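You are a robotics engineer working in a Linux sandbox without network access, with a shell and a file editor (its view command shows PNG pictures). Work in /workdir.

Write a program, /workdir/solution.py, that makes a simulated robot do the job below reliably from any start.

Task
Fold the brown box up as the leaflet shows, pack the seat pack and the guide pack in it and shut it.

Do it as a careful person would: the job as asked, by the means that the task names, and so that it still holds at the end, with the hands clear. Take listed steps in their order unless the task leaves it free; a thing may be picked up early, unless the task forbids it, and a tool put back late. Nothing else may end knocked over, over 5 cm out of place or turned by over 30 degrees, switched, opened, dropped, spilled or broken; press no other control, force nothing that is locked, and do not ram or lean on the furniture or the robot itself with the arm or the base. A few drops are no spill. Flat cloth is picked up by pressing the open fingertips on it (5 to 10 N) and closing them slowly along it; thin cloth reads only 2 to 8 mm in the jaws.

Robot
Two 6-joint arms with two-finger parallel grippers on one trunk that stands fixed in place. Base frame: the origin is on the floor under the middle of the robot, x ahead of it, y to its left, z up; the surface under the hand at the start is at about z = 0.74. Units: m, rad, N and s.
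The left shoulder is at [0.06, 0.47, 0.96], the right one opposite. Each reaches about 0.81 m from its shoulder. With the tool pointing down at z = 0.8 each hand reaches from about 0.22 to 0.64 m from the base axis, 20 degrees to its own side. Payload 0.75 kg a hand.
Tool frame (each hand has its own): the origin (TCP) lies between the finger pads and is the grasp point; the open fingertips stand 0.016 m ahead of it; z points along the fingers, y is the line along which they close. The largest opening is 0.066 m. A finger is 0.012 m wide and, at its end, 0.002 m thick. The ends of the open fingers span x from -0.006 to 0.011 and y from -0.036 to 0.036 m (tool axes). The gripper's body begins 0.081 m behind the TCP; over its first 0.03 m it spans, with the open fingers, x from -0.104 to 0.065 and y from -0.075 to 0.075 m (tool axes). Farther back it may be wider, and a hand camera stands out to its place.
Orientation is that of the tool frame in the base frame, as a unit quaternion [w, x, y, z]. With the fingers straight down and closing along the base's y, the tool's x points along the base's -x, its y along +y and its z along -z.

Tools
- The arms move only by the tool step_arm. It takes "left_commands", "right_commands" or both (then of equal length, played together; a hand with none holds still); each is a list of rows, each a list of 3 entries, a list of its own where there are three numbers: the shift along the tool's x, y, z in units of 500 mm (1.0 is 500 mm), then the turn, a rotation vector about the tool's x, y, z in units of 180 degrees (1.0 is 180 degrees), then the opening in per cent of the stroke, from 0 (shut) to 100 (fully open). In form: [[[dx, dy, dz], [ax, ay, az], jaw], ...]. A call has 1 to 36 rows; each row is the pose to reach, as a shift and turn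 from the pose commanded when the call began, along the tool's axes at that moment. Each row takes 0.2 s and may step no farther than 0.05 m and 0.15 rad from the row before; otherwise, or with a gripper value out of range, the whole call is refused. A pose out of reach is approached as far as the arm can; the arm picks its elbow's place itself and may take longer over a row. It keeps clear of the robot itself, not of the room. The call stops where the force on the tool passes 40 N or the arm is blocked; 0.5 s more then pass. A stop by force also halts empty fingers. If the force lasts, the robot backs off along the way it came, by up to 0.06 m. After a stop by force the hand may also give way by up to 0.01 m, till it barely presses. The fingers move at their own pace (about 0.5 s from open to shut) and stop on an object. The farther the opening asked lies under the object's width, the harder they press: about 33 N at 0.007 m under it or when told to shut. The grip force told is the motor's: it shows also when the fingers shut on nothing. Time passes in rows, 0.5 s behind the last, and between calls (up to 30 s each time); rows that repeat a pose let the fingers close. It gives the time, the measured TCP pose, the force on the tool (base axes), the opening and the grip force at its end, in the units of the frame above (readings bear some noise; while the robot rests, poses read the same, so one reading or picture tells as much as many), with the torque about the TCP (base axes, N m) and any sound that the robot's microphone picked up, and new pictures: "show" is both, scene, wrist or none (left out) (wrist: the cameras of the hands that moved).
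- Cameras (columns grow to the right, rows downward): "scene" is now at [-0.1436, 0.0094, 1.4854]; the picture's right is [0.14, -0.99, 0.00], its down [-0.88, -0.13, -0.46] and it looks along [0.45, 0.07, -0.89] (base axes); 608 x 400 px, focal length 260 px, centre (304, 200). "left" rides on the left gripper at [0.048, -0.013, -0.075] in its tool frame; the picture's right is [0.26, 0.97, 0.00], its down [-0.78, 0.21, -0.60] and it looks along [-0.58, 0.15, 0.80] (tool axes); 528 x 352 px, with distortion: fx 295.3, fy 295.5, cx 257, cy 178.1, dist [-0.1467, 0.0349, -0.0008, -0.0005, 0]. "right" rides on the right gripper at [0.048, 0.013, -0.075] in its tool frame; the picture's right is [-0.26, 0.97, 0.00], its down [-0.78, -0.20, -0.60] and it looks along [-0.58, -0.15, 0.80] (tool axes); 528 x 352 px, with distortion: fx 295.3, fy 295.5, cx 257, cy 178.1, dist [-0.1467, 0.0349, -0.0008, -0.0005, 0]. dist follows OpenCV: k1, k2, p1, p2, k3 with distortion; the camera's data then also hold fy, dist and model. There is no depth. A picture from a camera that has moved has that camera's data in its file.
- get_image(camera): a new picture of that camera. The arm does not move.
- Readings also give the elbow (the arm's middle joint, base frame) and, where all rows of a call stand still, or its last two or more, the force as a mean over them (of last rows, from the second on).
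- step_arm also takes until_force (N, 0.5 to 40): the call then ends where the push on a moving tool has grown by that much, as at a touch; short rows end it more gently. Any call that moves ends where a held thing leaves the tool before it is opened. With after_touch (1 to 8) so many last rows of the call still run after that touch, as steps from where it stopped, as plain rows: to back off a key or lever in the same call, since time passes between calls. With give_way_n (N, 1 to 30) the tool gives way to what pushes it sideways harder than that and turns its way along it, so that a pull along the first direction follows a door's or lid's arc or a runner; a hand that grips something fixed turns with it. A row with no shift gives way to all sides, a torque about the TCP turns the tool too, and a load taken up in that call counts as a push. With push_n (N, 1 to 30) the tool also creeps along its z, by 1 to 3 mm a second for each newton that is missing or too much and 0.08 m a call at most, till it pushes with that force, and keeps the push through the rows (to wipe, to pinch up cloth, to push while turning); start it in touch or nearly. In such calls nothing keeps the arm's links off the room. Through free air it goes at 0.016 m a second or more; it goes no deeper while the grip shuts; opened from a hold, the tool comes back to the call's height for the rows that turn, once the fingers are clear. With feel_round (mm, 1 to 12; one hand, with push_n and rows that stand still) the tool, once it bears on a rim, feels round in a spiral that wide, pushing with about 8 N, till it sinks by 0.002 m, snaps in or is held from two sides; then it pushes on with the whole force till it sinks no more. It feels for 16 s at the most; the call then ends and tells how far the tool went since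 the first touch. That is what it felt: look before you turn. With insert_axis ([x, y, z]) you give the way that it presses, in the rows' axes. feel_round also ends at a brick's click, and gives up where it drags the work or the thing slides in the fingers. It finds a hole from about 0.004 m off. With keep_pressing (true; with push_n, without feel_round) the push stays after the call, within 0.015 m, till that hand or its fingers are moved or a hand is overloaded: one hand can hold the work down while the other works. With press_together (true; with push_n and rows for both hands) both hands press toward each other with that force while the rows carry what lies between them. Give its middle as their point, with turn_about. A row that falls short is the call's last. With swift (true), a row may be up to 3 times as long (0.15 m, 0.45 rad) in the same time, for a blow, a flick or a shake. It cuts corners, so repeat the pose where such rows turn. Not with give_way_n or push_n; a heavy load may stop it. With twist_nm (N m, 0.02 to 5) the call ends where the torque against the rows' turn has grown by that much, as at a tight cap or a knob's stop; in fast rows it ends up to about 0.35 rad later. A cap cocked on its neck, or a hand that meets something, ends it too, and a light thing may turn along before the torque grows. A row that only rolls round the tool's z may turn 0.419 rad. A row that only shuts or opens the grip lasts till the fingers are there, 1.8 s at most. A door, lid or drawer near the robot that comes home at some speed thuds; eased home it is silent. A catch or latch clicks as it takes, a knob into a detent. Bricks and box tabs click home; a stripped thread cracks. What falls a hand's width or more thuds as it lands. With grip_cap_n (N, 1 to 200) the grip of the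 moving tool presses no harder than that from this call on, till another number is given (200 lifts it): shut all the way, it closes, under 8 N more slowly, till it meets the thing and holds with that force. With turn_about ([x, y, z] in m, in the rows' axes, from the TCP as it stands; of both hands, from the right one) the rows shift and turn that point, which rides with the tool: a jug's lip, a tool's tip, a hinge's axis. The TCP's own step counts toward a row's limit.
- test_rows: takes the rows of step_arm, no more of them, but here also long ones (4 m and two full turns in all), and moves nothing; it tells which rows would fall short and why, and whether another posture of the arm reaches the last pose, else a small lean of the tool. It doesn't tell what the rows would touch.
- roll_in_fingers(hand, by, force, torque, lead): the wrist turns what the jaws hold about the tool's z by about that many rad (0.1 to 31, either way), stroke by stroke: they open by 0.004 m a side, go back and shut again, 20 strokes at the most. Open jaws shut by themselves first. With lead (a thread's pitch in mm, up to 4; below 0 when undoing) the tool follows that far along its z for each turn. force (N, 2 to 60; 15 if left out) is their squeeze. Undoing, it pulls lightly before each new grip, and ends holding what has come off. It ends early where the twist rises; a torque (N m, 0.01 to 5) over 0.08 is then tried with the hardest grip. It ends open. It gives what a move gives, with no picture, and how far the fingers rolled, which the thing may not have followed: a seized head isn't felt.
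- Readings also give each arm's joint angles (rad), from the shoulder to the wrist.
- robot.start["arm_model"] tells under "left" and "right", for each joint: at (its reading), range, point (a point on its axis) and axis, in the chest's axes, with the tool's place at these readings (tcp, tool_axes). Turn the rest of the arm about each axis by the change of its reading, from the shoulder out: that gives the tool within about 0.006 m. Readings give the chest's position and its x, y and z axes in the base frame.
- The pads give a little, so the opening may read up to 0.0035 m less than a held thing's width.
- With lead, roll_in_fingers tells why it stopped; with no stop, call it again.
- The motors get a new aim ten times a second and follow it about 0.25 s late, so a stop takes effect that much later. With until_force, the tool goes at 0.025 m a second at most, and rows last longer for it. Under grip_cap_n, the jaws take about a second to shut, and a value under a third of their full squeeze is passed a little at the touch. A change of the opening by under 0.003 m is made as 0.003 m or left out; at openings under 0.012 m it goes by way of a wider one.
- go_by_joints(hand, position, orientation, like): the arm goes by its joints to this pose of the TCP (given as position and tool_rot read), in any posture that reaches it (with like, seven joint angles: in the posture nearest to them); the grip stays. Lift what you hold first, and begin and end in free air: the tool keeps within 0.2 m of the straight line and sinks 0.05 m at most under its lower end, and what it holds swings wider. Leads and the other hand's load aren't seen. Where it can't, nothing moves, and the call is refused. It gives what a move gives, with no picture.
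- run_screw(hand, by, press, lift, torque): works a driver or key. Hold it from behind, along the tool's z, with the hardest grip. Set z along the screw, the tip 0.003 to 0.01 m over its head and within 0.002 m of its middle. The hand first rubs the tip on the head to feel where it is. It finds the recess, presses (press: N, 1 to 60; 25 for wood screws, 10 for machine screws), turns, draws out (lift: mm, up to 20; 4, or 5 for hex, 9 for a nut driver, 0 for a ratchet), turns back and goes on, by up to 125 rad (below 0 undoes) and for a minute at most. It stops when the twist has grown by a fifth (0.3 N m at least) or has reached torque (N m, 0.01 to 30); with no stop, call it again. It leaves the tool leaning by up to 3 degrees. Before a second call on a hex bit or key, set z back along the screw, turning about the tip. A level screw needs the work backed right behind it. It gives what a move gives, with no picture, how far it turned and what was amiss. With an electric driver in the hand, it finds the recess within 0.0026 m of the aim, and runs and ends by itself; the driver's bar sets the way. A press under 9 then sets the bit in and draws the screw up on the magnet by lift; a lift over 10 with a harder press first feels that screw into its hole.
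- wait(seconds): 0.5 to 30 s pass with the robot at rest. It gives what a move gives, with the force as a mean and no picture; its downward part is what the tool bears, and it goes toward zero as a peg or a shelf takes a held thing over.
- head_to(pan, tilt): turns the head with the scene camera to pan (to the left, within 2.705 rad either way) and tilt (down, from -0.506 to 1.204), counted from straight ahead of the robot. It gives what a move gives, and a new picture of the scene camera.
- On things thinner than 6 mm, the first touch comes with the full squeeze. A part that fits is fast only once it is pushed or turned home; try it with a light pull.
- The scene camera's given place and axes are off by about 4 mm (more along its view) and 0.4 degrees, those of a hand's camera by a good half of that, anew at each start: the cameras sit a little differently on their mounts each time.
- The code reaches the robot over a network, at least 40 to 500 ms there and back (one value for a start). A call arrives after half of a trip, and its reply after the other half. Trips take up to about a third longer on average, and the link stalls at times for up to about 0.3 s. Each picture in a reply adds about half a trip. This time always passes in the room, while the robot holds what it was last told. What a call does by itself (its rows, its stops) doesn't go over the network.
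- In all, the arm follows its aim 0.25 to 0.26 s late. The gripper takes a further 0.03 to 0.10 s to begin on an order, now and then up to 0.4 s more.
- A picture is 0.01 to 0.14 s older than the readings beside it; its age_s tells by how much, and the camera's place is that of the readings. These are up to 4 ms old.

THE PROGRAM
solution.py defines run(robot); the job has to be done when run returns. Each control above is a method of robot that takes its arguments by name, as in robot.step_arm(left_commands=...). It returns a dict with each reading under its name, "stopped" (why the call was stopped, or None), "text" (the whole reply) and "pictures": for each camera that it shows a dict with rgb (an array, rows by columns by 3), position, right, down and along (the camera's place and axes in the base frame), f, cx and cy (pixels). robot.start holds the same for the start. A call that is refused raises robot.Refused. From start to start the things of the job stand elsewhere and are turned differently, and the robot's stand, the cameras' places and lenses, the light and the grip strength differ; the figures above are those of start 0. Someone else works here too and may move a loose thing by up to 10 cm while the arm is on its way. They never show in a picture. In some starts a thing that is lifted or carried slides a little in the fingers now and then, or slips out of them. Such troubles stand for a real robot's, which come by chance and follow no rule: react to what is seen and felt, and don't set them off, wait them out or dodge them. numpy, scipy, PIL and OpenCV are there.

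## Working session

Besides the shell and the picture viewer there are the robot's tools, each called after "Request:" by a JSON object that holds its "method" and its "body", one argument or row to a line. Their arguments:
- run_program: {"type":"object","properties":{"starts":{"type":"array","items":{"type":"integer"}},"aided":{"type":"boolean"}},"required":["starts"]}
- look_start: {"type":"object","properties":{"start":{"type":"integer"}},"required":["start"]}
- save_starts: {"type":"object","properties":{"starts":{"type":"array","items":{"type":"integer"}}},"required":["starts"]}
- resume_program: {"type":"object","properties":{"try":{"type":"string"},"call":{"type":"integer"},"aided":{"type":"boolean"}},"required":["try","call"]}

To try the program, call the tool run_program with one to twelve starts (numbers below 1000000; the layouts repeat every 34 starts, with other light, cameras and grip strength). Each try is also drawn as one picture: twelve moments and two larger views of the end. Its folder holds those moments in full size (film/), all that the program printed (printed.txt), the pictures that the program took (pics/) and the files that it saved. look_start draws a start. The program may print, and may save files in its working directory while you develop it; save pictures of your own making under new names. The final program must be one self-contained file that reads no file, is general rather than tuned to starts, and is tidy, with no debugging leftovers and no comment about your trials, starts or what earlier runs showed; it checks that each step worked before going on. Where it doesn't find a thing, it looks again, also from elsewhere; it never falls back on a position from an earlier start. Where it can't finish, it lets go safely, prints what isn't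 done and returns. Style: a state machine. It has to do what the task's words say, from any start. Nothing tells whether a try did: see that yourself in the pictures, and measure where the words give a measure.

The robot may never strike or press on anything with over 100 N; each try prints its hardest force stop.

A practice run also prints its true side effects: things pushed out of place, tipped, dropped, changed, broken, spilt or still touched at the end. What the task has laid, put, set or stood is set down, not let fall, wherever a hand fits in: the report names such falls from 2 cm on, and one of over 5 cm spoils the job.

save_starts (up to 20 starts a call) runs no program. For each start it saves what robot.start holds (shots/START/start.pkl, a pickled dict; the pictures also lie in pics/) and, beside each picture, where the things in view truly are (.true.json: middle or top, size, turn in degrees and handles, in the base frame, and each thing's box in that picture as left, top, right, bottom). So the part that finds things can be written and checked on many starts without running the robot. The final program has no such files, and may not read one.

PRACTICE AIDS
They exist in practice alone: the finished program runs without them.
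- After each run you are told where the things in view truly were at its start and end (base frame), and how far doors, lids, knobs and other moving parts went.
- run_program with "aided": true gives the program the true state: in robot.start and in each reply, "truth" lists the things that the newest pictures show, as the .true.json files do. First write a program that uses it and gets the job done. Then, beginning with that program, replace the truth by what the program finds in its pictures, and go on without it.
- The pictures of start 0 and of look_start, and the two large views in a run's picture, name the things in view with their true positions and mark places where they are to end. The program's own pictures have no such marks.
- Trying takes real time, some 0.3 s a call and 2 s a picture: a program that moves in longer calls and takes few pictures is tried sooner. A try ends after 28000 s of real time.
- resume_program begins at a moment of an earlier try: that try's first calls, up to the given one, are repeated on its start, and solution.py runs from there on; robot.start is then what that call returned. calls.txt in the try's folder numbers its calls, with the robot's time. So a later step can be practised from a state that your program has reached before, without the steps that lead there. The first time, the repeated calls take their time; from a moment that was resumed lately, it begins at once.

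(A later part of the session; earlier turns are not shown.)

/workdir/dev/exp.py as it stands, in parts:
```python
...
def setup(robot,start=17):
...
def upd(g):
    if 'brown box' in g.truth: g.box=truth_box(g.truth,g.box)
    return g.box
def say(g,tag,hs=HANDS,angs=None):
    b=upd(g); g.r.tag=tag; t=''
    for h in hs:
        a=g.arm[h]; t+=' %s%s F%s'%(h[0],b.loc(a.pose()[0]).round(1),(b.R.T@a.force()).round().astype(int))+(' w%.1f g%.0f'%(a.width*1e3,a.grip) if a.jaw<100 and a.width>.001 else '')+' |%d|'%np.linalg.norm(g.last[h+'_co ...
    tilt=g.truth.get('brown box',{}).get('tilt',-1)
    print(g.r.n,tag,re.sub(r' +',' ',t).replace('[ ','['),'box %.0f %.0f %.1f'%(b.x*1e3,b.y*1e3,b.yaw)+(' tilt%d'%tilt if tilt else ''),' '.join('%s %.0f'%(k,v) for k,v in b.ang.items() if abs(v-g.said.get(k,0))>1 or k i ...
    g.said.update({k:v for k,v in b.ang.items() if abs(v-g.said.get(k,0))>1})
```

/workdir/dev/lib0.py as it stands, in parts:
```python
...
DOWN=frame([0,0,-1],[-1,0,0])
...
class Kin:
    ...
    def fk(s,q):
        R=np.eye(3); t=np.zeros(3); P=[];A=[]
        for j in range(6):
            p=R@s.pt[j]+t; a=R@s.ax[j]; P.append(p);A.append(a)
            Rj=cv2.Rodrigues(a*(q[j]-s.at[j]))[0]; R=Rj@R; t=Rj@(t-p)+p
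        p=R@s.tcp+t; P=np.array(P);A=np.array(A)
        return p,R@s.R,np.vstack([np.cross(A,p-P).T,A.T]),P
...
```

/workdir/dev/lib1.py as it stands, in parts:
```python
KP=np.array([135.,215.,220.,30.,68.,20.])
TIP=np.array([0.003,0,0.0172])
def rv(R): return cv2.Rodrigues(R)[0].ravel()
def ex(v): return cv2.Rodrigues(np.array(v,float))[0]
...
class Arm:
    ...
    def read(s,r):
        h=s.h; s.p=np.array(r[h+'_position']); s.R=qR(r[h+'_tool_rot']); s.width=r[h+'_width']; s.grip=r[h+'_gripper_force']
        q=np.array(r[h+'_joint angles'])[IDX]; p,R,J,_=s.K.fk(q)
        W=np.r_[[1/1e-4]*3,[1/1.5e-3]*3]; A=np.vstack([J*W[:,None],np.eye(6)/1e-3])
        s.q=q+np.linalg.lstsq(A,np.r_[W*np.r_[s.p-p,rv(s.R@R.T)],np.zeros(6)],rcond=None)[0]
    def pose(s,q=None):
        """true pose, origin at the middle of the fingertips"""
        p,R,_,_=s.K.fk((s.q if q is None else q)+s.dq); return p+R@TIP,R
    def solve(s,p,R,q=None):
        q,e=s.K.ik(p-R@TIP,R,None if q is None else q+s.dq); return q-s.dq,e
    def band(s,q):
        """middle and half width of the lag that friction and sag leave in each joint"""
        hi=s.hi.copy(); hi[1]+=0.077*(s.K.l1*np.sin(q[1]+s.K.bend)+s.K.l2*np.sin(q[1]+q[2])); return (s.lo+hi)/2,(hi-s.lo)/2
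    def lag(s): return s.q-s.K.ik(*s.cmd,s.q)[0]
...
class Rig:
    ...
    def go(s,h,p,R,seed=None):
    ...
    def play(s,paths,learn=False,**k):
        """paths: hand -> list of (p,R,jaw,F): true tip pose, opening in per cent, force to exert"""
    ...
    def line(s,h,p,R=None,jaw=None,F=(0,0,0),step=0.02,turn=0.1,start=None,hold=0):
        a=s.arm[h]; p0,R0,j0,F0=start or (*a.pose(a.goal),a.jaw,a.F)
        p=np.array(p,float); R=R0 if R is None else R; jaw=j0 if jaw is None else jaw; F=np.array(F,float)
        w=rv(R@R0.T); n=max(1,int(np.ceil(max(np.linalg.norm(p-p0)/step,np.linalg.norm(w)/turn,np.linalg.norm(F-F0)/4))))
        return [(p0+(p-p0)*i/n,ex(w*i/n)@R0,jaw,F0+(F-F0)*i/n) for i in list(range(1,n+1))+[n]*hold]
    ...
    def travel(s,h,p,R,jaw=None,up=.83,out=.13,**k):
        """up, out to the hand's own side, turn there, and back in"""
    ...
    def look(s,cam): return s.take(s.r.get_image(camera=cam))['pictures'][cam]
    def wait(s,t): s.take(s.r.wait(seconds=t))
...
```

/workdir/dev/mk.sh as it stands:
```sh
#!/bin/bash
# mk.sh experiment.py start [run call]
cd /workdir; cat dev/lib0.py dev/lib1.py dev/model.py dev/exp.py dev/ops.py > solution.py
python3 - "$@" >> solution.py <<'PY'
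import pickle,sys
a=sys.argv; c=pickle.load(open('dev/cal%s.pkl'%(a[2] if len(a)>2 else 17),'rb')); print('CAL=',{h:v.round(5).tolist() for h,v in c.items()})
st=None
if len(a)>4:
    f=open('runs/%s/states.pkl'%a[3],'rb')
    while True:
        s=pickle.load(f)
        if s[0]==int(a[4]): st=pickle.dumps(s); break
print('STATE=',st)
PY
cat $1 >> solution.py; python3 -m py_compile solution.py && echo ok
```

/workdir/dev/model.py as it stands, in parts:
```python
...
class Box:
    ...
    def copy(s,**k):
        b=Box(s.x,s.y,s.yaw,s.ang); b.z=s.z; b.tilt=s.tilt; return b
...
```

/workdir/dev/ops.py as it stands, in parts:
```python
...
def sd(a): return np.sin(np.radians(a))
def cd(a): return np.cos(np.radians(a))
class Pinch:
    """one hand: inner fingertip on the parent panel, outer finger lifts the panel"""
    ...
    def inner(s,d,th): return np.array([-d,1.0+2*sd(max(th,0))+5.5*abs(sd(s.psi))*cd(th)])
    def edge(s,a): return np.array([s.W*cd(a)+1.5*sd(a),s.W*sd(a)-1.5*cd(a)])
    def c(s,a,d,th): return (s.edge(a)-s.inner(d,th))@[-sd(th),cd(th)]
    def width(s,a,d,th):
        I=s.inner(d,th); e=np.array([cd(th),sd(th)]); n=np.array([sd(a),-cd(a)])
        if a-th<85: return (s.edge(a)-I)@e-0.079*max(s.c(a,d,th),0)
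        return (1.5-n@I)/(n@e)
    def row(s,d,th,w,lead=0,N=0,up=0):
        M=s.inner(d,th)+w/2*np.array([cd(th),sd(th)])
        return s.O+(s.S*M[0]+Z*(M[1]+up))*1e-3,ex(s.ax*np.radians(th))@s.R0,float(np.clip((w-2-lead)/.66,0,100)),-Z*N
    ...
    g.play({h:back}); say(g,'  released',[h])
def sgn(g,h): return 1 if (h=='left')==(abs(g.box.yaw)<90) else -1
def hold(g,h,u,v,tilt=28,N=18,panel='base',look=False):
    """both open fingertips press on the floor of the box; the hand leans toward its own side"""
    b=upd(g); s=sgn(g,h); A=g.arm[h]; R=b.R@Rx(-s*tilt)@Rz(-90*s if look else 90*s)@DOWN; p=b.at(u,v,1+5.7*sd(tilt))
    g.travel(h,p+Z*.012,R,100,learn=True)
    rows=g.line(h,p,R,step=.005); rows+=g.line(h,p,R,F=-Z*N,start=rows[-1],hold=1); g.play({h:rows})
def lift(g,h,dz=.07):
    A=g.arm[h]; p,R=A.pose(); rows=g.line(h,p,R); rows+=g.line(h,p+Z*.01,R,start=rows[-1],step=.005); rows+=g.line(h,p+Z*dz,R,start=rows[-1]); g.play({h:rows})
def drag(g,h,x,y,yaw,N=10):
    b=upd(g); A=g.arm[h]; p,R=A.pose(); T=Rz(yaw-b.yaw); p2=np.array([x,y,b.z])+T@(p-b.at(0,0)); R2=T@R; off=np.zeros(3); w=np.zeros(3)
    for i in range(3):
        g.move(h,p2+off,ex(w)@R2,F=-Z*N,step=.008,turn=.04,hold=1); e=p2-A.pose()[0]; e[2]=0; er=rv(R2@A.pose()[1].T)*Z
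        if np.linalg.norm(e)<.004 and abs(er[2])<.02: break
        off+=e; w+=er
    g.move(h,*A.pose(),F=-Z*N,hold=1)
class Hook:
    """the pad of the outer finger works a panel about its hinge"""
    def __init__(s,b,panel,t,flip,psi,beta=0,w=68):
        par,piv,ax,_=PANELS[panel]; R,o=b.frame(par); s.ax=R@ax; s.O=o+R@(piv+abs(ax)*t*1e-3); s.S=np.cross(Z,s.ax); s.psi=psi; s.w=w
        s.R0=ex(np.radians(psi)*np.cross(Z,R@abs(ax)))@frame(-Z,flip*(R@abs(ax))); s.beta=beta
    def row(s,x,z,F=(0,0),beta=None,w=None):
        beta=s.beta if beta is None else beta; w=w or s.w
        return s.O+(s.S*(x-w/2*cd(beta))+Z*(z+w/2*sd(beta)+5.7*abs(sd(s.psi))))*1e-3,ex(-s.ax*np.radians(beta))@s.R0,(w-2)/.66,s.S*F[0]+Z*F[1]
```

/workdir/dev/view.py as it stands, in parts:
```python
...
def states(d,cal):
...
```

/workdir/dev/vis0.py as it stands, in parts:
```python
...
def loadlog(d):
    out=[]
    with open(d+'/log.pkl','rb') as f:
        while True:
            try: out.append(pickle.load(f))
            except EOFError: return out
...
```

Request:
{"method": "run_program", "body": {
  "starts": [17],
  "aided": true
}}

```text
start 17: the program ran to its end; ended at 94 s after 48 calls; force stops 0; side effects: set box is still touched; picture: runs/023_start17/film.png
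truly, at the start (base frame, m): brown box middle [0.388, 0.015, 0.741], turned 175.0 degrees; seat pack middle [0.349, 0.347, 0.752], turned 72.0 degrees; brown box inside top [0.388, 0.013, 0.743], turned 175.0 degrees; guide pack middle [0.453, 0.274, 0.75], turned -45.0 degrees; brown box right side middle [0.285, 0.024, 0.741], turned to 0.0 degrees (shut 90.0, open 0.0); brown box right back ear middle [0.277, -0.068, 0.741], turned to 0.0 degrees (shut 90.0, open 0.0); brown box back wall middle [0.38, -0.078, 0.741], turned to -0.0 degrees (shut 90.0, open 0.0); brown box right front ear middle [0.293, 0.119, 0.741], turned to -0.0 degrees (shut 90.0, open 0.0); brown box right lid wing middle [0.279, -0.16, 0.741], turned to 0.0 degrees (shut 90.0, open 0.0); brown box front wall middle [0.396, 0.108, 0.741], turned to -0.0 degrees (shut 90.0, open 0.0); brown box lid middle [0.372, -0.166, 0.741], turned to 0.0 degrees (shut 90.0, open 0.0); brown box inner wall middle [0.4, 0.157, 0.741], turned to 0.0 degrees (shut 90.0, open 0.0); brown box wall top middle [0.398, 0.133, 0.741], turned to -0.0 degrees (shut 90.0, open 0.0); brown box left side middle [0.491, 0.006, 0.741], turned to 0.0 degrees (shut 90.0, open 0.0); brown box left back ear middle [0.482, -0.086, 0.741], turned to 0.0 degrees (shut 90.0, open 0.0); brown box left front ear middle [0.498, 0.101, 0.741], turned to -0.0 degrees (shut 90.0, open 0.0)
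truly, at the end (base frame, m): brown box middle [0.361, -0.029, 0.741], turned 171.0 degrees; seat pack middle [0.349, 0.347, 0.752], turned 72.0 degrees; brown box inside top [0.36, -0.031, 0.743], turned 171.0 degrees; guide pack middle [0.453, 0.274, 0.75], turned -45.0 degrees; brown box front wall middle [0.375, 0.063, 0.742], turned to 0.1 degrees (shut 90.0, open 0.0); brown box wall top middle [0.379, 0.087, 0.742], turned to -0.0 degrees (shut 90.0, open 0.0); brown box right side middle [0.259, -0.013, 0.742], turned to 0.3 degrees (shut 90.0, open 0.0); brown box right back ear middle [0.244, -0.104, 0.742], turned to 0.0 degrees (shut 90.0, open 0.0); brown box inner wall middle [0.383, 0.112, 0.742], turned to -0.0 degrees (shut 90.0, open 0.0); brown box right front ear middle [0.274, 0.081, 0.742], turned to 0.0 degrees (shut 90.0, open 0.0); brown box left front ear middle [0.477, 0.049, 0.743], turned to 0.0 degrees (shut 90.0, open 0.0); brown box left side middle [0.462, -0.046, 0.743], turned to 5.1 degrees (shut 90.0, open 0.0); brown box back wall middle [0.346, -0.121, 0.741], turned to 0.0 degrees (shut 90.0, open 0.0); brown box right lid wing middle [0.239, -0.196, 0.742], turned to 0.0 degrees (shut 90.0, open 0.0); brown box lid middle [0.332, -0.208, 0.742], turned to -0.0 degrees (shut 90.0, open 0.0); brown box lid flap middle [0.318, -0.291, 0.742], turned to -0.0 degrees (shut 90.0, open 0.0)
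truly, parts that move: brown box right side turns from 90 (shut) to 0 (open) degrees: 0 at the start, 0 to 0.3 on the way, 0.3 at the end; brown box right back ear turns from 90 (shut) to 0 (open) degrees: 0 at the start, 0 to 0 on the way, 0 at the end; brown box back wall turns from 90 (shut) to 0 (open) degrees: -0 at the start, -0 to -0 on the way, 0 at the end; brown box right front ear turns from 90 (shut) to 0 (open) degrees: -0 at the start, -0 to -0 on the way, 0 at the end; brown box right lid wing turns from 90 (shut) to 0 (open) degrees: 0 at the start, 0 to 0 on the way, 0 at the end; brown box front wall turns from 90 (shut) to 0 (open) degrees: -0 at the start, -0 to 0.1 on the way, 0.1 at the end; brown box lid turns from 90 (shut) to 0 (open) degrees: 0 at the start, 0 to 0 on the way, -0 at the end; brown box inner wall turns from 90 (shut) to 0 (open) degrees: 0 at the start, 0 to 0 on the way, -0 at the end
```

```bash
cd /workdir; cat $(ls -dt runs/*/ | head -1)out.txt
```

```text
4 hold  l[-1.6 47.2 0.7] F[-1 1 -5] |7| box 388 15 -4.9 
7 drag  l[-2.9 46.6 0.7] F[0 0 -8] |16| box 381 -30 0.4 
10 side+ b3 F7 down  r[97.8 -46.2 1.2] F[0 0 -6] |5| box 381 -28 0.4 
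11   in  r[92.8 -48.3 1.4] F[-8 0 -4] |24| box 380 -28 0.0 
12   up  r[78.2 -39.5 5.3] F[-3 -2 1] |27| box 378 -28 -0.7 side+ 0
13   off  r[85. -37. 5.4] F[-1 -3 8] |28| box 378 -28 -0.7 side+ -0
15 side+ b3 F11 down  r[97.6 -46.2 1.1] F[0 0 -3] |6| box 378 -28 -0.9 
16   in  r[92.2 -47.9 1.2] F[-10 2 -8] |27| box 376 -27 -1.3 
17   up  r[71.8 -34. 5.8] F[-1 1 -2] |10| box 374 -27 -2.5 side+ 0
18   off  r[78.6 -32. 6.1] F[0 -2 4] |27| box 374 -27 -2.5 side+ -0
20 side+ b10 F11 down  r[98.9 -46.4 5.3] F[0 1 -5] |21| box 374 -27 -2.5 
21   in  r[93.2 -46.9 5.6] F[-11 2 -10] |25| box 373 -27 -3.2 
22   up  r[92.8 -47.4 11.2] F[-8 4 -11] |18| box 370 -28 -4.3 side+ 6
23   off  r[102.3 -48.7 8. ] F[-1 -2 5] |29| box 370 -28 -4.3 side+ 1
25 side+ b3 F15 down  r[96.5 -43.9 0.8] F[0 -1 -5] |4| box 370 -28 -4.3 
26   in  r[92. -46. 1.7] F[-12 4 -17] |22| box 368 -28 -5.2 
27   up  r[92.2 -46.2 2.5] F[-12 4 -13] |34| box 364 -29 -7.1 side+ 1
28   off  r[98.2 -44.6 2.5] F[1 -2 5] |26| box 364 -29 -7.1 side+ 1
30 side+ b3 F11 down  r[95. -45.3 1. ] F[0 0 -2] |4| box 364 -29 -6.9 
31   in  r[92. -46.4 1.4] F[-10 3 -12] |13| box 363 -29 -7.5 
32   up  r[73.4 -39.2 21.8] F[0 0 -2] |14| box 359 -29 -9.8 side+ 5
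33   off  r[81.3 -39.5 18.8] F[0 0 2] |22| box 359 -29 -9.6 side+ 5
None right hand out of reach, approached as far as the arm can: row 2 (row 2: the arm would meet the robot's body; short by 0.005 m and 0.0 rad)
None right hand out of reach, approached as far as the arm can: row 3 (row 3: the arm would meet the robot's body; short by 0.004 m and 0.0 rad)
None right hand out of reach, approached as far as the arm can: row 1 (row 1: the arm would meet the robot's body; short by 0.006 m and 0.0 rad)
None right hand out of reach, approached as far as the arm can: row 5 (row 5: the arm would meet the robot's body; short by 0.004 m and 0.017 rad)
None right hand out of reach, approached as far as the arm can: row 3 (row 3: the arm would meet the robot's body; short by 0.006 m and 0.0 rad)
```

```bash
cd /workdir; python3 - <<'E'
s=open('dev/ops.py').read()
a=s.index('    def row(s,d,th,w,lead=0'); b=s.index('def sgn(')
s=s[:a]+'''    def row(s,d,th,w,lead=0,N=0,up=0,f=0):
        M=s.inner(d,th)+w/2*np.array([cd(th),sd(th)])
        return s.O+(s.S*M[0]+Z*(M[1]+up))*1e-3,ex(s.ax*np.radians(th))@s.R0,float(np.clip((w-2-lead)/.66,0,100)),-Z*N-s.S*f
def stage(g,h,panel,t,W,flip,psi,a0,target,thmax=40,hold=0,N=19,f=6,gap=5,cap=12,verbose=False):
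    A=g.arm[h]; P=Pinch(upd(g),panel,t,W,flip,psi); th0=-1.8 if a0<10 else -1
    d=min(68-gap-P.edge(a0)[0],W-2); w0=P.width(a0,d,th0); wo=min(68,P.edge(a0)[0]+d+gap+2)
    p,R,j,_=P.row(d,th0,wo)
    g.travel(h,p+Z*max(.012,W*sd(a0)*1e-3+.008),R,j,up=.81,learn=True,grip_cap_n=cap)
    rows=g.line(h,p,R,j,step=.005); rows+=g.line(h,p,R,j,F=-Z*N,start=rows[-1],hold=1); g.play({h:rows})
    if verbose: say(g,'down d %.1f'%d,[h])
    P.O+=Z*(A.pose()[0]-p)[2]
    lead=lambda th,a:float(np.clip((75-(a-th))/3,2,16)); push=lambda th,a:f*float(np.clip((45-(a-th))/25,0,1))
    l,f0=lead(th0,a0),push(th0,a0)
    g.play({h:[P.row(d,th0,w,l*k,N,0,f0*m) for w,k,m in ((wo-3,0,0),(w0,0,0),(w0,.3,.3),(w0,1,.6),(w0,1,1),(w0,1,1),(w0,1,1))]})
    if verbose: say(g,'closed w0 %.1f'%w0,[h])
    path=[(th0,w0,a0)]; c0=P.c(a0,d,th0); a=a0
    for th in np.linspace(th0,thmax,21)[1:]:
        aa=np.arange(a,th+90,.25); a=aa[np.argmin([abs(P.c(x,d,th)-c0) for x in aa])]; path.append((th,P.width(a,d,th),a))
        if a>=target: break
    n=len(path)
    if a-th>45 and a<target: path+=[(th,P.width(x,d,th),x) for x in np.linspace(a,target,int((target-a)/5)+2)[1:]]
    rows=[P.row(d,th,w,lead(th,a),N,0,push(th,a)) for th,w,a in path]
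    if verbose:
        for i,k in ((0,4),(4,n//2),(n//2,n),(n,(n+len(rows))//2),((n+len(rows))//2,len(rows))):
            if k>i: g.play({h:rows[i:k]+rows[k-1:k]},grip_cap_n=cap if i<n else 16); say(g,'  th %.0f w %.1f a %.0f'%path[k-1],[h])
    else:
        g.play({h:rows[:n]})
        if len(rows)>n: g.play({h:rows[n:]},grip_cap_n=16)
    if hold: g.wait(hold)
    say(g,'%s d %.0f th %.0f w %.1f a %.0f'%(panel,d,*path[-1]),[h])
    bk=[x for x in path[::-2] if x[2]>0.45*path[-1][2]]
    back=[P.row(d,th,w,-1,N*.5) for th,w,a in bk]
    th=bk[-1][0]; w=min(68,bk[-1][1]+5)
    back+=[P.row(d,th,w,0,0,2),P.row(d,th,w,0,0,8),P.row(d,th,68,0,0,20),P.row(d,th,68,0,0,35),P.row(d,th,68,0,0,50)]
    g.play({h:back}); say(g,'  released',[h])
def fold(g,h,panel,t,W,flip,psi,rest,top,hold,**k):
    for i in range(6):
        a0=upd(g).ang[panel]
        if a0>rest: return True
        try: stage(g,h,panel,t,W,flip,psi,a0,top if a0>45 else 115,hold=hold if a0>45 else 0,**k)
        except Short as e: print(e); g.go(h,g.arm[h].pose()[0]+Z*.05,g.arm[h].pose()[1])
'''+s[b:]
s=s[:s.index('class Hook')]
open('dev/ops.py','w').write(s)
E
cat > dev/x/e12.py <<'E'
def run(robot):
    g=setup(robot); h='right'; A=g.arm[h]
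    hold(g,h,0,0,tilt=10,N=10,look=True); drag(g,h,.39,-.07,0); say(g,'drag',[h]); lift(g,h); g.look('scene')
    for panel in ('side+','side-'): fold(g,h,panel,-20,43,1,0,72,139,20,verbose=panel=='side+')
    g.travel(h,np.array([.36,-.25,.92]),DOWN,show='both')
E
dev/mk.sh dev/x/e12.py 17
```

```text
ok
```

Request:
{"method": "run_program", "body": {
  "starts": [17],
  "aided": true
}}

```text
start 17: the program ran to its end; ended at 114 s after 60 calls; force stops 0; side effects: none; picture: runs/024_start17/film.png
truly, at the start (base frame, m): brown box middle [0.388, 0.015, 0.741], turned 175.0 degrees; seat pack middle [0.349, 0.347, 0.752], turned 72.0 degrees; brown box inside top [0.388, 0.013, 0.743], turned 175.0 degrees; guide pack middle [0.453, 0.274, 0.75], turned -45.0 degrees; brown box right side middle [0.285, 0.024, 0.741], turned to 0.0 degrees (shut 90.0, open 0.0); brown box right back ear middle [0.277, -0.068, 0.741], turned to 0.0 degrees (shut 90.0, open 0.0); brown box back wall middle [0.38, -0.078, 0.741], turned to -0.0 degrees (shut 90.0, open 0.0); brown box right front ear middle [0.293, 0.119, 0.741], turned to -0.0 degrees (shut 90.0, open 0.0); brown box right lid wing middle [0.279, -0.16, 0.741], turned to 0.0 degrees (shut 90.0, open 0.0); brown box front wall middle [0.396, 0.108, 0.741], turned to -0.0 degrees (shut 90.0, open 0.0); brown box lid middle [0.372, -0.166, 0.741], turned to 0.0 degrees (shut 90.0, open 0.0); brown box inner wall middle [0.4, 0.157, 0.741], turned to 0.0 degrees (shut 90.0, open 0.0); brown box wall top middle [0.398, 0.133, 0.741], turned to -0.0 degrees (shut 90.0, open 0.0); brown box left side middle [0.491, 0.006, 0.741], turned to 0.0 degrees (shut 90.0, open 0.0); brown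 box left back ear middle [0.482, -0.086, 0.741], turned to 0.0 degrees (shut 90.0, open 0.0); brown box left front ear middle [0.498, 0.101, 0.741], turned to -0.0 degrees (shut 90.0, open 0.0)
truly, at the end (base frame, m): brown box middle [0.272, -0.068, 0.741], turned 175.0 degrees; seat pack middle [0.349, 0.347, 0.752], turned 72.0 degrees; brown box inside top [0.272, -0.07, 0.743], turned 175.0 degrees; guide pack middle [0.453, 0.274, 0.75], turned -45.0 degrees; brown box left lid wing middle [0.349, -0.259, 0.742], turned to 0.5 degrees (shut 90.0, open 0.0); brown box left back ear middle [0.366, -0.169, 0.746], turned to 0.4 degrees (shut 90.0, open 0.0); brown box lid middle [0.257, -0.249, 0.741], turned to -0.0 degrees (shut 90.0, open 0.0); brown box back wall middle [0.264, -0.161, 0.741], turned to 0.0 degrees (shut 90.0, open 0.0); brown box lid flap middle [0.25, -0.332, 0.741], turned to -0.0 degrees (shut 90.0, open 0.0); brown box left side middle [0.374, -0.077, 0.746], turned to 13.1 degrees (shut 90.0, open 0.0); brown box inner wall middle [0.284, 0.074, 0.742], turned to 0.0 degrees (shut 90.0, open 0.0); brown box wall top middle [0.282, 0.05, 0.742], turned to -0.0 degrees (shut 90.0, open 0.0); brown box left front ear middle [0.382, 0.018, 0.746], turned to -0.2 degrees (shut 90.0, open 0.0); brown box front wall middle [0.28, 0.025, 0.742], turned to 0.1 degrees (shut 90.0, open 0.0); leaflet middle [0.701, -0.083, 0.873], turned -109.0 degrees
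truly, parts that move: brown box right side turns from 90 (shut) to 0 (open) degrees: 0 at the start, 0 to 0.7 on the way, 0.7 at the end; brown box right back ear turns from 90 (shut) to 0 (open) degrees: 0 at the start, 0 to 0.3 on the way, 0.3 at the end; brown box back wall turns from 90 (shut) to 0 (open) degrees: -0 at the start, -0 to 0.4 on the way, 0 at the end; brown box right front ear turns from 90 (shut) to 0 (open) degrees: -0 at the start, -0 to 0.4 on the way, 0.4 at the end; brown box right lid wing turns from 90 (shut) to 0 (open) degrees: 0 at the start, 0 to 0.1 on the way, 0.1 at the end; brown box front wall turns from 90 (shut) to 0 (open) degrees: -0 at the start, -0 to 0.6 on the way, 0.1 at the end; brown box lid turns from 90 (shut) to 0 (open) degrees: 0 at the start, -0.1 to 0.1 on the way, -0 at the end; brown box inner wall turns from 90 (shut) to 0 (open) degrees: 0 at the start, 0 to 0 on the way, 0 at the end
```

```bash
cd /workdir; cat $(ls -dt runs/*/ | head -1)out.txt
```

```text
8 drag  r[-0.2 -7.9 2.3] F[-1 0 -7] |13| box 391 -64 -0.7 
13 down d 20.0  r[95.5 -20.7 0.7] F[-1 -1 -14] |18| box 391 -64 -0.7 
14 closed w0 63.0  r[94.2 -20.9 0.3] F[-6 -1 -11] w62.9 g10 |20| box 387 -64 -1.1 
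15   th 4 w 62.8 a 10  r[93.9 -21.4 2.6] F[-2 1 -14] w62.1 g10 |32| box 381 -64 -1.1 side+ 7
16   th 17 w 61.1 a 28  r[92.6 -22.3 9. ] F[-2 1 -6] w60.5 g11 |27| box 379 -63 -1.7 side+ 25
unreachable right 0.008
19 down d 20.1  r[97.2 -19.9 0.9] F[-2 -2 -14] |19| box 373 -65 -2.1 side+ 6
20 closed w0 62.6  r[95.1 -20.2 0.3] F[-5 0 -16] w60.5 g12 |21| box 367 -66 -2.2 side+ 5
21   th 4 w 62.0 a 16  r[95.2 -21.1 2.8] F[-1 3 -17] w59.7 g12 |31| box 362 -66 -2.2 side+ 13
22   th 17 w 59.8 a 35  r[93.4 -21.5 8.9] F[-3 1 -2] w57.9 g10 |25| box 360 -65 -2.5 side+ 30
unreachable right 0.009
25 down d 20.4  r[94.8 -21.4 0.3] F[0 0 -16] |21| box 352 -67 -3.2 side+ 10
26 closed w0 62.3  r[93.7 -21.6 0. ] F[-5 0 -17] w62.1 g10 |23| box 348 -66 -3.5 
27   th 4 w 61.6 a 19  r[93.6 -21.5 2.8] F[-2 1 -14] w61.1 g11 |28| box 342 -66 -3.9 side+ 17
28   th 17 w 59.1 a 38  r[91.5 -22.3 9.1] F[-2 2 -6] w58.9 g12 |22| box 341 -65 -4.1 side+ 36
unreachable right 0.012
31 down d 20.8  r[94.3 -22.8 0.9] F[0 0 -16] |24| box 332 -66 -4.5 side+ 13
32 closed w0 62.2  r[93.1 -23.2 0.3] F[-4 1 -19] w62.2 g10 |18| box 328 -65 -5.2 
33   th 5 w 61.4 a 23  r[93.1 -23.4 3.4] F[-1 3 -16] w61.1 g11 |27| box 323 -64 -5.5 side+ 21
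34   th 17 w 58.5 a 42  r[90.7 -23.9 9.3] F[-2 2 -4] w58.6 g11 |21| box 323 -64 -5.8 side+ 39
unreachable right 0.002
37 down d 21.2  r[94.3 -21.7 0.8] F[0 0 -18] |16| box 312 -66 -6.4 side+ 16
38 closed w0 62.0  r[92.6 -22.3 0.3] F[-5 1 -19] w61.0 g10 |24| box 308 -65 -6.7 
39   th 5 w 61.1 a 25  r[92.1 -22.9 3.1] F[-3 1 -11] w59.8 g11 |23| box 304 -64 -7.1 side+ 24
40   th 17 w 57.9 a 45  r[90.5 -22.9 9.1] F[-1 2 -8] w56.8 g12 |23| box 303 -64 -7.5 side+ 43
unreachable right 0.007
43 down d 22.1  r[84.1 -30. 26.6] F[0 0 -6] |3| box 292 -65 -7.7 side+ 18
44 closed w0 61.7  r[82.8 -31.5 7.4] F[-2 0 -4] w44.3 g0 |3| box 276 -67 -3.6 side+ 10
45   th 5 w 60.5 a 30  r[82.4 -32.1 3.1] F[-1 -1 0] w44.3 g0 |9| box 273 -67 -4.7 tilt2 side+ 7
46   th 17 w 56.8 a 50  r[82. -34.6 6.6] F[1 1 -2] w41.3 g0 |5| box 272 -68 -4.7 side+ 13
unreachable right 0.006
stopped in row 7 (right hand): the arm was blocked (arm near the robot's body); the commanded pose is now the measured one right hand out of reach, approached as far as the arm can: row 7 (row 7: the arm would meet the robot's body; short by 0.029 m and 0.035 rad)
None right hand out of reach, approached as far as the arm can: row 3 (row 3: the arm would meet the robot's body; short by 0.016 m and 0.017 rad)
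None right hand out of reach, approached as far as the arm can: row 3 (row 3: the arm would meet the robot's body; short by 0.004 m and 0.0 rad)
None right hand out of reach, approached as far as the arm can: row 4 (row 4: the arm would meet the robot's body; short by 0.029 m and 0.017 rad)
None right hand out of reach, approached as far as the arm can: row 4 (row 4: the arm would meet the robot's body; short by 0.028 m and 0.0 rad)
None right hand out of reach, approached as far as the arm can: row 4 (row 4: the arm would meet the robot's body; short by 0.028 m and 0.0 rad)
```

```bash
cd /workdir; sed -i 's/-20,43,1,0,72/-20,43,-1,0,72/' dev/x/e12.py; sed -i 's/N=19,f=6/N=19,f=4/' dev/ops.py; dev/mk.sh dev/x/e12.py 17
```

```text
ok
```

Request:
{"method": "run_program", "body": {
  "starts": [17],
  "aided": true
}}

```text
start 17: the program ran to its end; ended at 126 s after 61 calls; force stops 0; side effects: none; picture: runs/025_start17/film.png
truly, at the start (base frame, m): brown box middle [0.388, 0.015, 0.741], turned 175.0 degrees; seat pack middle [0.349, 0.347, 0.752], turned 72.0 degrees; brown box inside top [0.388, 0.013, 0.743], turned 175.0 degrees; guide pack middle [0.453, 0.274, 0.75], turned -45.0 degrees; brown box right side middle [0.285, 0.024, 0.741], turned to 0.0 degrees (shut 90.0, open 0.0); brown box right back ear middle [0.277, -0.068, 0.741], turned to 0.0 degrees (shut 90.0, open 0.0); brown box back wall middle [0.38, -0.078, 0.741], turned to -0.0 degrees (shut 90.0, open 0.0); brown box right front ear middle [0.293, 0.119, 0.741], turned to -0.0 degrees (shut 90.0, open 0.0); brown box right lid wing middle [0.279, -0.16, 0.741], turned to 0.0 degrees (shut 90.0, open 0.0); brown box front wall middle [0.396,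 0.108, 0.741], turned to -0.0 degrees (shut 90.0, open 0.0); brown box lid middle [0.372, -0.166, 0.741], turned to 0.0 degrees (shut 90.0, open 0.0); brown box inner wall middle [0.4, 0.157, 0.741], turned to 0.0 degrees (shut 90.0, open 0.0); brown box wall top middle [0.398, 0.133, 0.741], turned to -0.0 degrees (shut 90.0, open 0.0); brown box left side middle [0.491, 0.006, 0.741], turned to 0.0 degrees (shut 90.0, open 0.0); brown box left back ear middle [0.482, -0.086, 0.741], turned to 0.0 degrees (shut 90.0, open 0.0); brown box left front ear middle [0.498, 0.101, 0.741], turned to -0.0 degrees (shut 90.0, open 0.0)
truly, at the end (base frame, m): brown box middle [0.305, -0.062, 0.741], turned 178.0 degrees; seat pack middle [0.349, 0.347, 0.752], turned 72.0 degrees; brown box inside top [0.305, -0.063, 0.743], turned 178.0 degrees; guide pack middle [0.453, 0.274, 0.75], turned -45.0 degrees; brown box left lid wing middle [0.392, -0.249, 0.742], turned to 0.1 degrees (shut 90.0, open 0.0); brown box left back ear middle [0.389, -0.157, 0.762], turned to -1.4 degrees (shut 90.0, open 0.0); brown box lid middle [0.299, -0.243, 0.742], turned to -0.0 degrees (shut 90.0, open 0.0); brown box lid flap middle [0.296, -0.326, 0.741], turned to 0.0 degrees (shut 90.0, open 0.0); brown box back wall middle [0.302, -0.155, 0.742], turned to 0.0 degrees (shut 90.0, open 0.0); brown box left side middle [0.392, -0.065, 0.762], turned to 75.1 degrees (shut 90.0, open 0.0); brown box inner wall middle [0.31, 0.081, 0.742], turned to -0.0 degrees (shut 90.0, open 0.0); brown box left front ear middle [0.396, 0.03, 0.762], turned to -1.3 degrees (shut 90.0, open 0.0); brown box wall top middle [0.309, 0.056, 0.742], turned to -0.1 degrees (shut 90.0, open 0.0); brown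 box front wall middle [0.309, 0.032, 0.742], turned to 0.1 degrees (shut 90.0, open 0.0); leaflet middle [0.701, -0.083, 0.873], turned -109.0 degrees
truly, parts that move: brown box right side turns from 90 (shut) to 0 (open) degrees: 0 at the start, 0 to 0.4 on the way, 0.4 at the end; brown box right back ear turns from 90 (shut) to 0 (open) degrees: 0 at the start, 0 to 0.3 on the way, 0.3 at the end; brown box back wall turns from 90 (shut) to 0 (open) degrees: -0 at the start, -0 to 0.4 on the way, 0 at the end; brown box right front ear turns from 90 (shut) to 0 (open) degrees: -0 at the start, -0 to 0.4 on the way, 0.4 at the end; brown box right lid wing turns from 90 (shut) to 0 (open) degrees: 0 at the start, 0 to 0 on the way, 0 at the end; brown box front wall turns from 90 (shut) to 0 (open) degrees: -0 at the start, -0 to 0.6 on the way, 0.1 at the end; brown box lid turns from 90 (shut) to 0 (open) degrees: 0 at the start, -0.3 to 0 on the way, -0 at the end; brown box inner wall turns from 90 (shut) to 0 (open) degrees: 0 at the start, 0 to 0 on the way, -0 at the end
```

```bash
cd /workdir; cat $(ls -dt runs/*/ | head -1)out.txt
```

```text
8 drag  r[-2.1 -10.2 2.2] F[-1 -1 -7] |16| box 389 -62 -0.7 
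12 down d 20.0  r[94.9 -20.7 0.6] F[-1 -1 -13] |31| box 389 -62 -0.9 
13 closed w0 63.0  r[93.8 -20.8 0.6] F[-5 -1 -14] w63.8 g12 |33| box 388 -62 -1.1 
14   th 4 w 62.8 a 10  r[94.1 -21.2 3.2] F[-2 1 -11] w62.7 g10 |23| box 383 -62 -1.5 side+ 8
15   th 17 w 61.1 a 28  r[92. -22.2 9.7] F[-3 1 -5] w61.0 g9 |22| box 382 -62 -1.9 side+ 26
16   th 40 w 54.5 a 61  r[76.9 -22.9 12.7] F[1 3 -9] w35.0 g0 |22| box 384 -61 -2.1 side+ 7
16 side+ d 20 th 40 w 54.5 a 61  r[76.9 -22.9 12.7] F[1 3 -9] w35.0 g0 |22| box 384 -61 -2.1 
17   released  r[97.5 -20.1 62.7] F[-3 -3 6] |9| box 385 -61 -1.9 
19 down d 20.2  r[94.6 -19.8 0.5] F[-1 -1 -14] |32| box 385 -61 -1.9 
20 closed w0 62.5  r[93.6 -20.2 0.4] F[-6 -2 -10] w63.4 g11 |26| box 383 -61 -2.1 
21   th 4 w 61.9 a 17  r[93.3 -20.5 3.2] F[-2 1 -12] w62.9 g12 |20| box 379 -61 -2.5 side+ 15
22   th 17 w 59.6 a 36  r[91.3 -21.3 9.6] F[-3 1 -7] w60.6 g11 |28| box 378 -61 -2.6 side+ 34
23   th 40 w 51.8 a 69  r[100.1 -21.5 14.7] F[-4 0 -3] w39.5 g4 |21| box 363 -61 -3.2 side+ 46
23 side+ d 20 th 40 w 51.8 a 69  r[100.1 -21.5 14.7] F[-4 0 -3] w39.5 g4 |21| box 363 -61 -3.2 
24   released  r[117.2 -16.8 60.4] F[-2 -2 6] |8| box 361 -62 -2.6 side+ 21
26 down d 22.4  r[93.5 -22.1 0.8] F[-1 0 -14] |27| box 360 -61 -2.8 
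27 closed w0 61.6  r[91.2 -22.4 0.8] F[-5 -1 -12] w60.6 g11 |28| box 360 -61 -2.6 
28   th 5 w 60.4 a 31  r[90.5 -22.9 3.5] F[-3 0 -10] w59.2 g12 |21| box 357 -61 -3.2 side+ 30
29   th 17 w 56.4 a 51  r[91.9 -23.3 8.6] F[-3 0 -4] w49.8 g5 |19| box 353 -61 -3.6 side+ 47
30   th 40 w 45.0 a 87  r[98.1 -24. 13.8] F[-4 1 -2] w36.2 g11 |18| box 340 -61 -4.3 side+ 62
31   th 40 w 36.2 a 101  r[98. -24.1 14. ] F[-5 1 -3] w36.0 g17 |20| box 340 -61 -4.3 
32   th 40 w 26.3 a 115  r[98. -24.4 13.9] F[-7 1 -4] w36.0 g17 |25| box 340 -61 -4.1 
32 side+ d 22 th 40 w 26.3 a 115  r[98. -24.4 13.9] F[-7 1 -4] w36.0 g17 |25| box 340 -61 -4.1 
33   released  r[115.4 -19. 63. ] F[-1 -2 1] |8| box 336 -59 -3.6 side+ 33
35 down d 26.0  r[90.1 -21.7 0.7] F[-1 -1 -14] |22| box 336 -59 -3.8 
36 closed w0 60.9  r[80.7 -22.2 0.5] F[0 1 -18] w47.2 g6 |24| box 336 -59 -3.5 side+ 54
37   th 5 w 58.6 a 44  r[80.1 -22.7 2.9] F[0 0 -11] w45.6 g1 |20| box 336 -59 -3.5 side+ 63
38   th 17 w 52.1 a 66  r[77.9 -23.5 7.3] F[-1 0 -5] w42.4 g0 |18| box 336 -59 -3.6 side+ 79
39   th 40 w 31.1 a 112  r[68.1 -24.7 9.7] F[-3 1 -4] w25.3 g0 |20| box 336 -59 -3.7 side+ 119
40   th 40 w 29.2 a 115  r[68. -24.8 9.7] F[-4 0 -5] w25.0 g0 |20| box 336 -59 -3.7 
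40 side+ d 26 th 40 w 29.2 a 115  r[68. -24.8 9.7] F[-4 0 -5] w25.0 g0 |20| box 336 -59 -3.7 
41   released  r[91.8 -21.3 59.3] F[-1 -1 2] |7| box 332 -59 -3.4 side+ 63
43 down d 41.0  r[74. -21.1 0.8] F[-1 -1 -14] |18| box 332 -59 -3.2 
44 closed w0 58.4  r[68.2 -20.9 0.8] F[-1 -1 -13] w53.3 g0 |19| box 332 -59 -3.5 side+ 70
45   th 5 w 44.8 a 88  r[62.6 -21.2 3. ] F[-2 -2 -9] w42.2 g5 |24| box 332 -59 -3.5 side+ 95
46   th 17 w 40.2 a 107  r[60.5 -22.2 6.8] F[-2 -1 -3] w37.4 g4 |17| box 331 -59 -3.9 side+ 117
stopped in row 12 (right hand): the held thing left the tool; the commanded pose is now the measured one 
stopped in row 17 (right hand): the arm was blocked (arm near the robot's body); the commanded pose is now the measured one 
None right hand out of reach, approached as far as the arm can: row 4 (row 4: the arm would meet the robot's body; short by 0.025 m and 0.0 rad)
None right hand out of reach, approached as far as the arm can: row 3 (row 3: the arm would meet the robot's body; short by 0.005 m and 0.0 rad)
None right hand out of reach, approached as far as the arm can: row 4 (row 4: the arm would meet the robot's body; short by 0.027 m and 0.0 rad)
None right hand out of reach, approached as far as the arm can: row 4 (row 4: the arm would meet the robot's body; short by 0.027 m and 0.0 rad)
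None right hand out of reach, approached as far as the arm can: row 4 (row 4: the arm would meet the robot's body; short by 0.025 m and 0.0 rad)
```

```bash
cd /workdir; cat > dev/wr.py <<'E'
exec(open('/workdir/dev/view.py').read())
d,h,calls=sys.argv[1],sys.argv[2],eval(sys.argv[3]); L=loadlog(d); cal=pickle.load(open('/workdir/dev/cal17.pkl','rb'))
A=Arm(pickle.load(open('/workdir/shots/17/start.pkl','rb')),h); A.dq=cal[h][:6]
f=open(d+'/states.pkl','rb'); S={}
try:
    while 1: s=pickle.load(f); S[s[0]]=s[1]
except EOFError: pass
n0=min(S)-1 if 'arm_model' not in L[0][2] or min(S)>1 else 0
for i in calls:
    r=L[i-n0][2]; A.read(r); A.__dict__.update(S[i][h]); p,R,J,_=A.K.fk(A.q+A.dq); Jt=J.copy(); Jt[:3]+=np.cross(J[3:].T,R@TIP).T
    W=np.linalg.solve(Jt.T,-KP*(A.lag()-A.band(A.q)[0])); pg,Rg=A.pose(A.goal); pa,Ra=A.pose()
    print(i,'W',W[:3].round(1),W[3:].round(2),'read',-np.array(r[h+'_contact_force']),-np.array(r[h+'_moment']),'err',((pa-pg)*1e3).round(1),np.degrees(rv(Ra@Rg.T)).round(1),'q',np.degrees(A.q).round())
E
python3 dev/wr.py runs/025_start17 right "[12,13,14,15,16,21,22,23,28,29,30,36,38,39,45,46]"
```

```text
12 W [ 29.   26.6 -20.9] [-6.12  6.61  0.11] read [-19.3 -17.1 -18.5] [ 0.19 -0.98  0.04] err [-0.1 -0.6  0.8] [ 0.2 -0.  -0.1] q [ 42.  63.  44.   0.  75. -51.]
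13 W [ 15.6  18.7 -19.9] [-4.37  4.49  0.1 ] read [-23.1 -15.7 -18.2] [-0.04 -0.3  -0.06] err [ 0.4 -1.   0. ] [ 0.2  0.  -0.2] q [ 42.  62.  45.   0.  75. -51.]
14 W [ 17.4  22.2 -22.2] [-4.92  3.89 -0.33] read [ -6.8   0.8 -22.4] [-0.06 -0.81 -0.  ] err [-4.7 -2.6 -0.9] [ 0.2  1.4 -0.7] q [ 44.  57.  55.  -4.  66. -47.]
15 W [ 11.1  18.7 -24.3] [-4.02  1.45 -1.28] read [ -6.1   3.1 -21.3] [-0.33 -0.48 -0.11] err [-6.3 -3.5 -1.4] [ 0.2  1.8 -0.9] q [ 47.  50.  70. -16.  52. -36.]
16 W [  7.6  13.2 -26.2] [-1.92 -1.59 -1.62] read [  2.1   2.5 -22.5] [ 0.3  -0.23  0.15] err [-11.2  -3.7  -7.7] [ 0.4  2.3 -1.4] q [ 56.  45.  88. -57.  40.   7.]
21 W [ 13.2  18.4 -22.2] [-4.01  2.84 -0.27] read [ -1.8   6.  -19.9] [-0.38 -0.4  -0.03] err [-5.  -2.4 -0.9] [ 0.2  1.5 -0.8] q [ 44.  56.  57.  -4.  66. -46.]
22 W [  8.5  15.9 -23.7] [-3.38  1.08 -1.08] read [-16.3 -10.3 -21.5] [ 0.39 -0.81 -0.01] err [-5.4 -3.1 -1.1] [ 0.2  1.5 -0.9] q [ 48.  49.  71. -17.  52. -34.]
23 W [  1.1   9.9 -24.4] [-1.77 -2.31 -1.44] read [ -6.   -1.1 -20.6] [-0.14 -0.27 -0.19] err [-3.5 -5.1 -4.7] [ 1.   1.8 -1.7] q [ 56.  45.  87. -57.  40.   8.]
28 W [  9.7  15.7 -21.3] [-3.63  2.27 -0.35] read [ -6.9  -0.3 -20. ] [-0.08 -0.48  0.06] err [-2.4 -2.8 -0.6] [ 0.2  0.9 -0.7] q [ 46.  51.  67.  -5.  60. -42.]
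29 W [  3.1   9.9 -21.5] [-2.27 -0.05 -0.67] read [ -8.   -1.2 -17.6] [-0.01 -0.24  0.11] err [-1.9 -4.2 -1.7] [ 0.4  1.2 -1.4] q [ 50.  46.  78. -19.  48. -28.]
30 W [ -0.4   8.4 -24.4] [-1.42 -2.82 -1.2 ] read [ -6.6  -0.4 -17.5] [-0.31 -0.28 -0.2 ] err [ 0.5 -7.  -3.2] [ 0.8  1.6 -1.8] q [ 58.  43.  92. -59.  41.  14.]
36 W [  8.4  11.  -21.7] [-2.24  1.65  0.01] read [ -8.7  -6.4 -22.1] [-0.05 -0.52  0.07] err [-4.7 -1.5 -0.3] [-0.2  0.9 -0.2] q [ 47.  51.  68.   0.  63. -44.]
38 W [  2.9   7.1 -20.1] [-1.75 -0.29 -0.57] read [ -6.2  -5.3 -17.1] [-0.31 -0.4  -0.05] err [-2.1 -3.  -2.3] [ 0.2  1.  -1. ] q [ 53.  44.  84. -21.  47. -23.]
39 W [ -1.7   5.5 -23.7] [-0.93 -2.85 -0.8 ] read [ -6.1  -6.1 -19. ] [ 0.17 -0.14  0.19] err [-0.1 -4.9 -2.8] [ 0.8  1.5 -1.5] q [ 62.  42.  95. -60.  43.  20.]
45 W [  8.7  13.  -19.7] [-3.39  1.94 -0.34] read [-11.  -11.5 -18.6] [ 0.11 -0.77  0.05] err [-0.2 -1.5 -0.5] [ 0.4  0.2 -0.4] q [ 51.  45.  79.  -6.  54. -36.]
46 W [  4.7  11.5 -21.2] [-2.8   0.16 -0.84] read [ -2.7   0.4 -17.6] [-0.23 -0.32 -0.01] err [-0.9 -3.6 -1.2] [ 0.4  0.8 -1.2] q [ 56.  42.  88. -22.  45. -19.]
```

```bash
cd /workdir; cat >> dev/wr.py <<'E'
    if len(sys.argv)>4: print('   tau',(-KP*(A.lag()-A.band(A.q)[0])).round(1),'want',(Jt[:3].T@A.F).round(1),'read',(-J.T@np.r_[r[h+'_contact_force'],r[h+'_moment']]).round(1),'q-goal',np.degrees(A.q-A.goal).round(2),'side',A.side.round(1),'mid',np.degrees(A.band(A.q)[0]).round(2))
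E
python3 dev/wr.py runs/025_start17 right "[11,12,13,14,15]" v
```

```text
11 W [34.3 30.1 -9.1] [-6.38  7.34  0.16] read [12.  10.1 -4.9] [ 0.29 -0.2   0.02] err [-1.9 -4.9 -5.6] [-0.8  0.5  0. ] q [ 42.  62.  44.  -0.  77. -51.]
   tau [-0.2  5.2 -1.5  0.  -0.2 -0.1] want [0. 0. 0. 0. 0. 0.] read [-0.3 -0.6 -3.4 -0.  -3.5 -0. ] q-goal [-0.15  0.08  0.97 -0.25 -0.17 -0.09] side [-1.   1.   1.  -0.8 -1.  -1. ] mid [ 0.01  1.59  0.3  -0.02  0.04 -0.03]
12 W [ 29.   26.6 -20.9] [-6.12  6.61  0.11] read [-19.3 -17.1 -18.5] [ 0.19 -0.98  0.04] err [-0.1 -0.6  0.8] [ 0.2 -0.  -0.1] q [ 42.  63.  44.   0.  75. -51.]
   tau [ 0.2 12.4  2.9 -0.1  0.3  0. ] want [ 0.  10.9  5.3 -0.1 -0.1 -0. ] read [ 0.3 15.  11.8 -0.6  4.2 -0. ] q-goal [-0.07 -0.43  0.71  0.12 -0.43 -0.04] side [0. 0. 0. 0. 0. 0.] mid [ 0.01  1.59  0.3  -0.02  0.04 -0.03]
13 W [ 15.6  18.7 -19.9] [-4.37  4.49  0.1 ] read [-23.1 -15.7 -18.2] [-0.04 -0.3  -0.06] err [ 0.4 -1.   0. ] [ 0.2  0.  -0.2] q [ 42.  62.  45.   0.  75. -51.]
   tau [ 2.  12.4  4.4  0.4  0.9  0. ] want [ 1.6 11.5  6.2  0.5  0.5  0. ] read [ 2.3 15.8 13.   0.4  5.3  0.1] q-goal [-0.17 -0.26  0.53  0.19 -0.39  0.  ] side [0. 0. 0. 0. 0. 0.] mid [ 0.01  1.59  0.3  -0.02  0.04 -0.03]
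14 W [ 17.4  22.2 -22.2] [-4.92  3.89 -0.33] read [ -6.8   0.8 -22.4] [-0.06 -0.81 -0.  ] err [-4.7 -2.6 -0.9] [ 0.2  1.4 -0.7] q [ 44.  57.  55.  -4.  66. -47.]
   tau [ 2.2 12.8  3.3  0.2  0.3  0. ] want [ 1.6 11.4  6.3  0.7  0.7  0. ] read [ 3.  13.   7.2  0.6  0.5 -0. ] q-goal [-0.27 -0.37  0.87  1.17  0.37  0.  ] side [0. 0. 0. 0. 0. 0.] mid [ 0.01  1.55  0.3  -0.02  0.04 -0.03]
15 W [ 11.1  18.7 -24.3] [-4.02  1.45 -1.28] read [ -6.1   3.1 -21.3] [-0.33 -0.48 -0.11] err [-6.3 -3.5 -1.4] [ 0.2  1.8 -0.9] q [ 47.  50.  70. -16.  52. -36.]
   tau [ 2.2 13.1  3.4  0.4  0.3  0.2] want [ 1.6 11.2  6.6  1.3  1.   0. ] read [ 3.5 12.2  6.8  1.3  0.8  0. ] q-goal [-0.26 -0.48  0.88  1.84  0.58 -0.38] side [0. 0. 0. 0. 0. 0.] mid [ 0.01  1.47  0.3  -0.02  0.04 -0.03]
```

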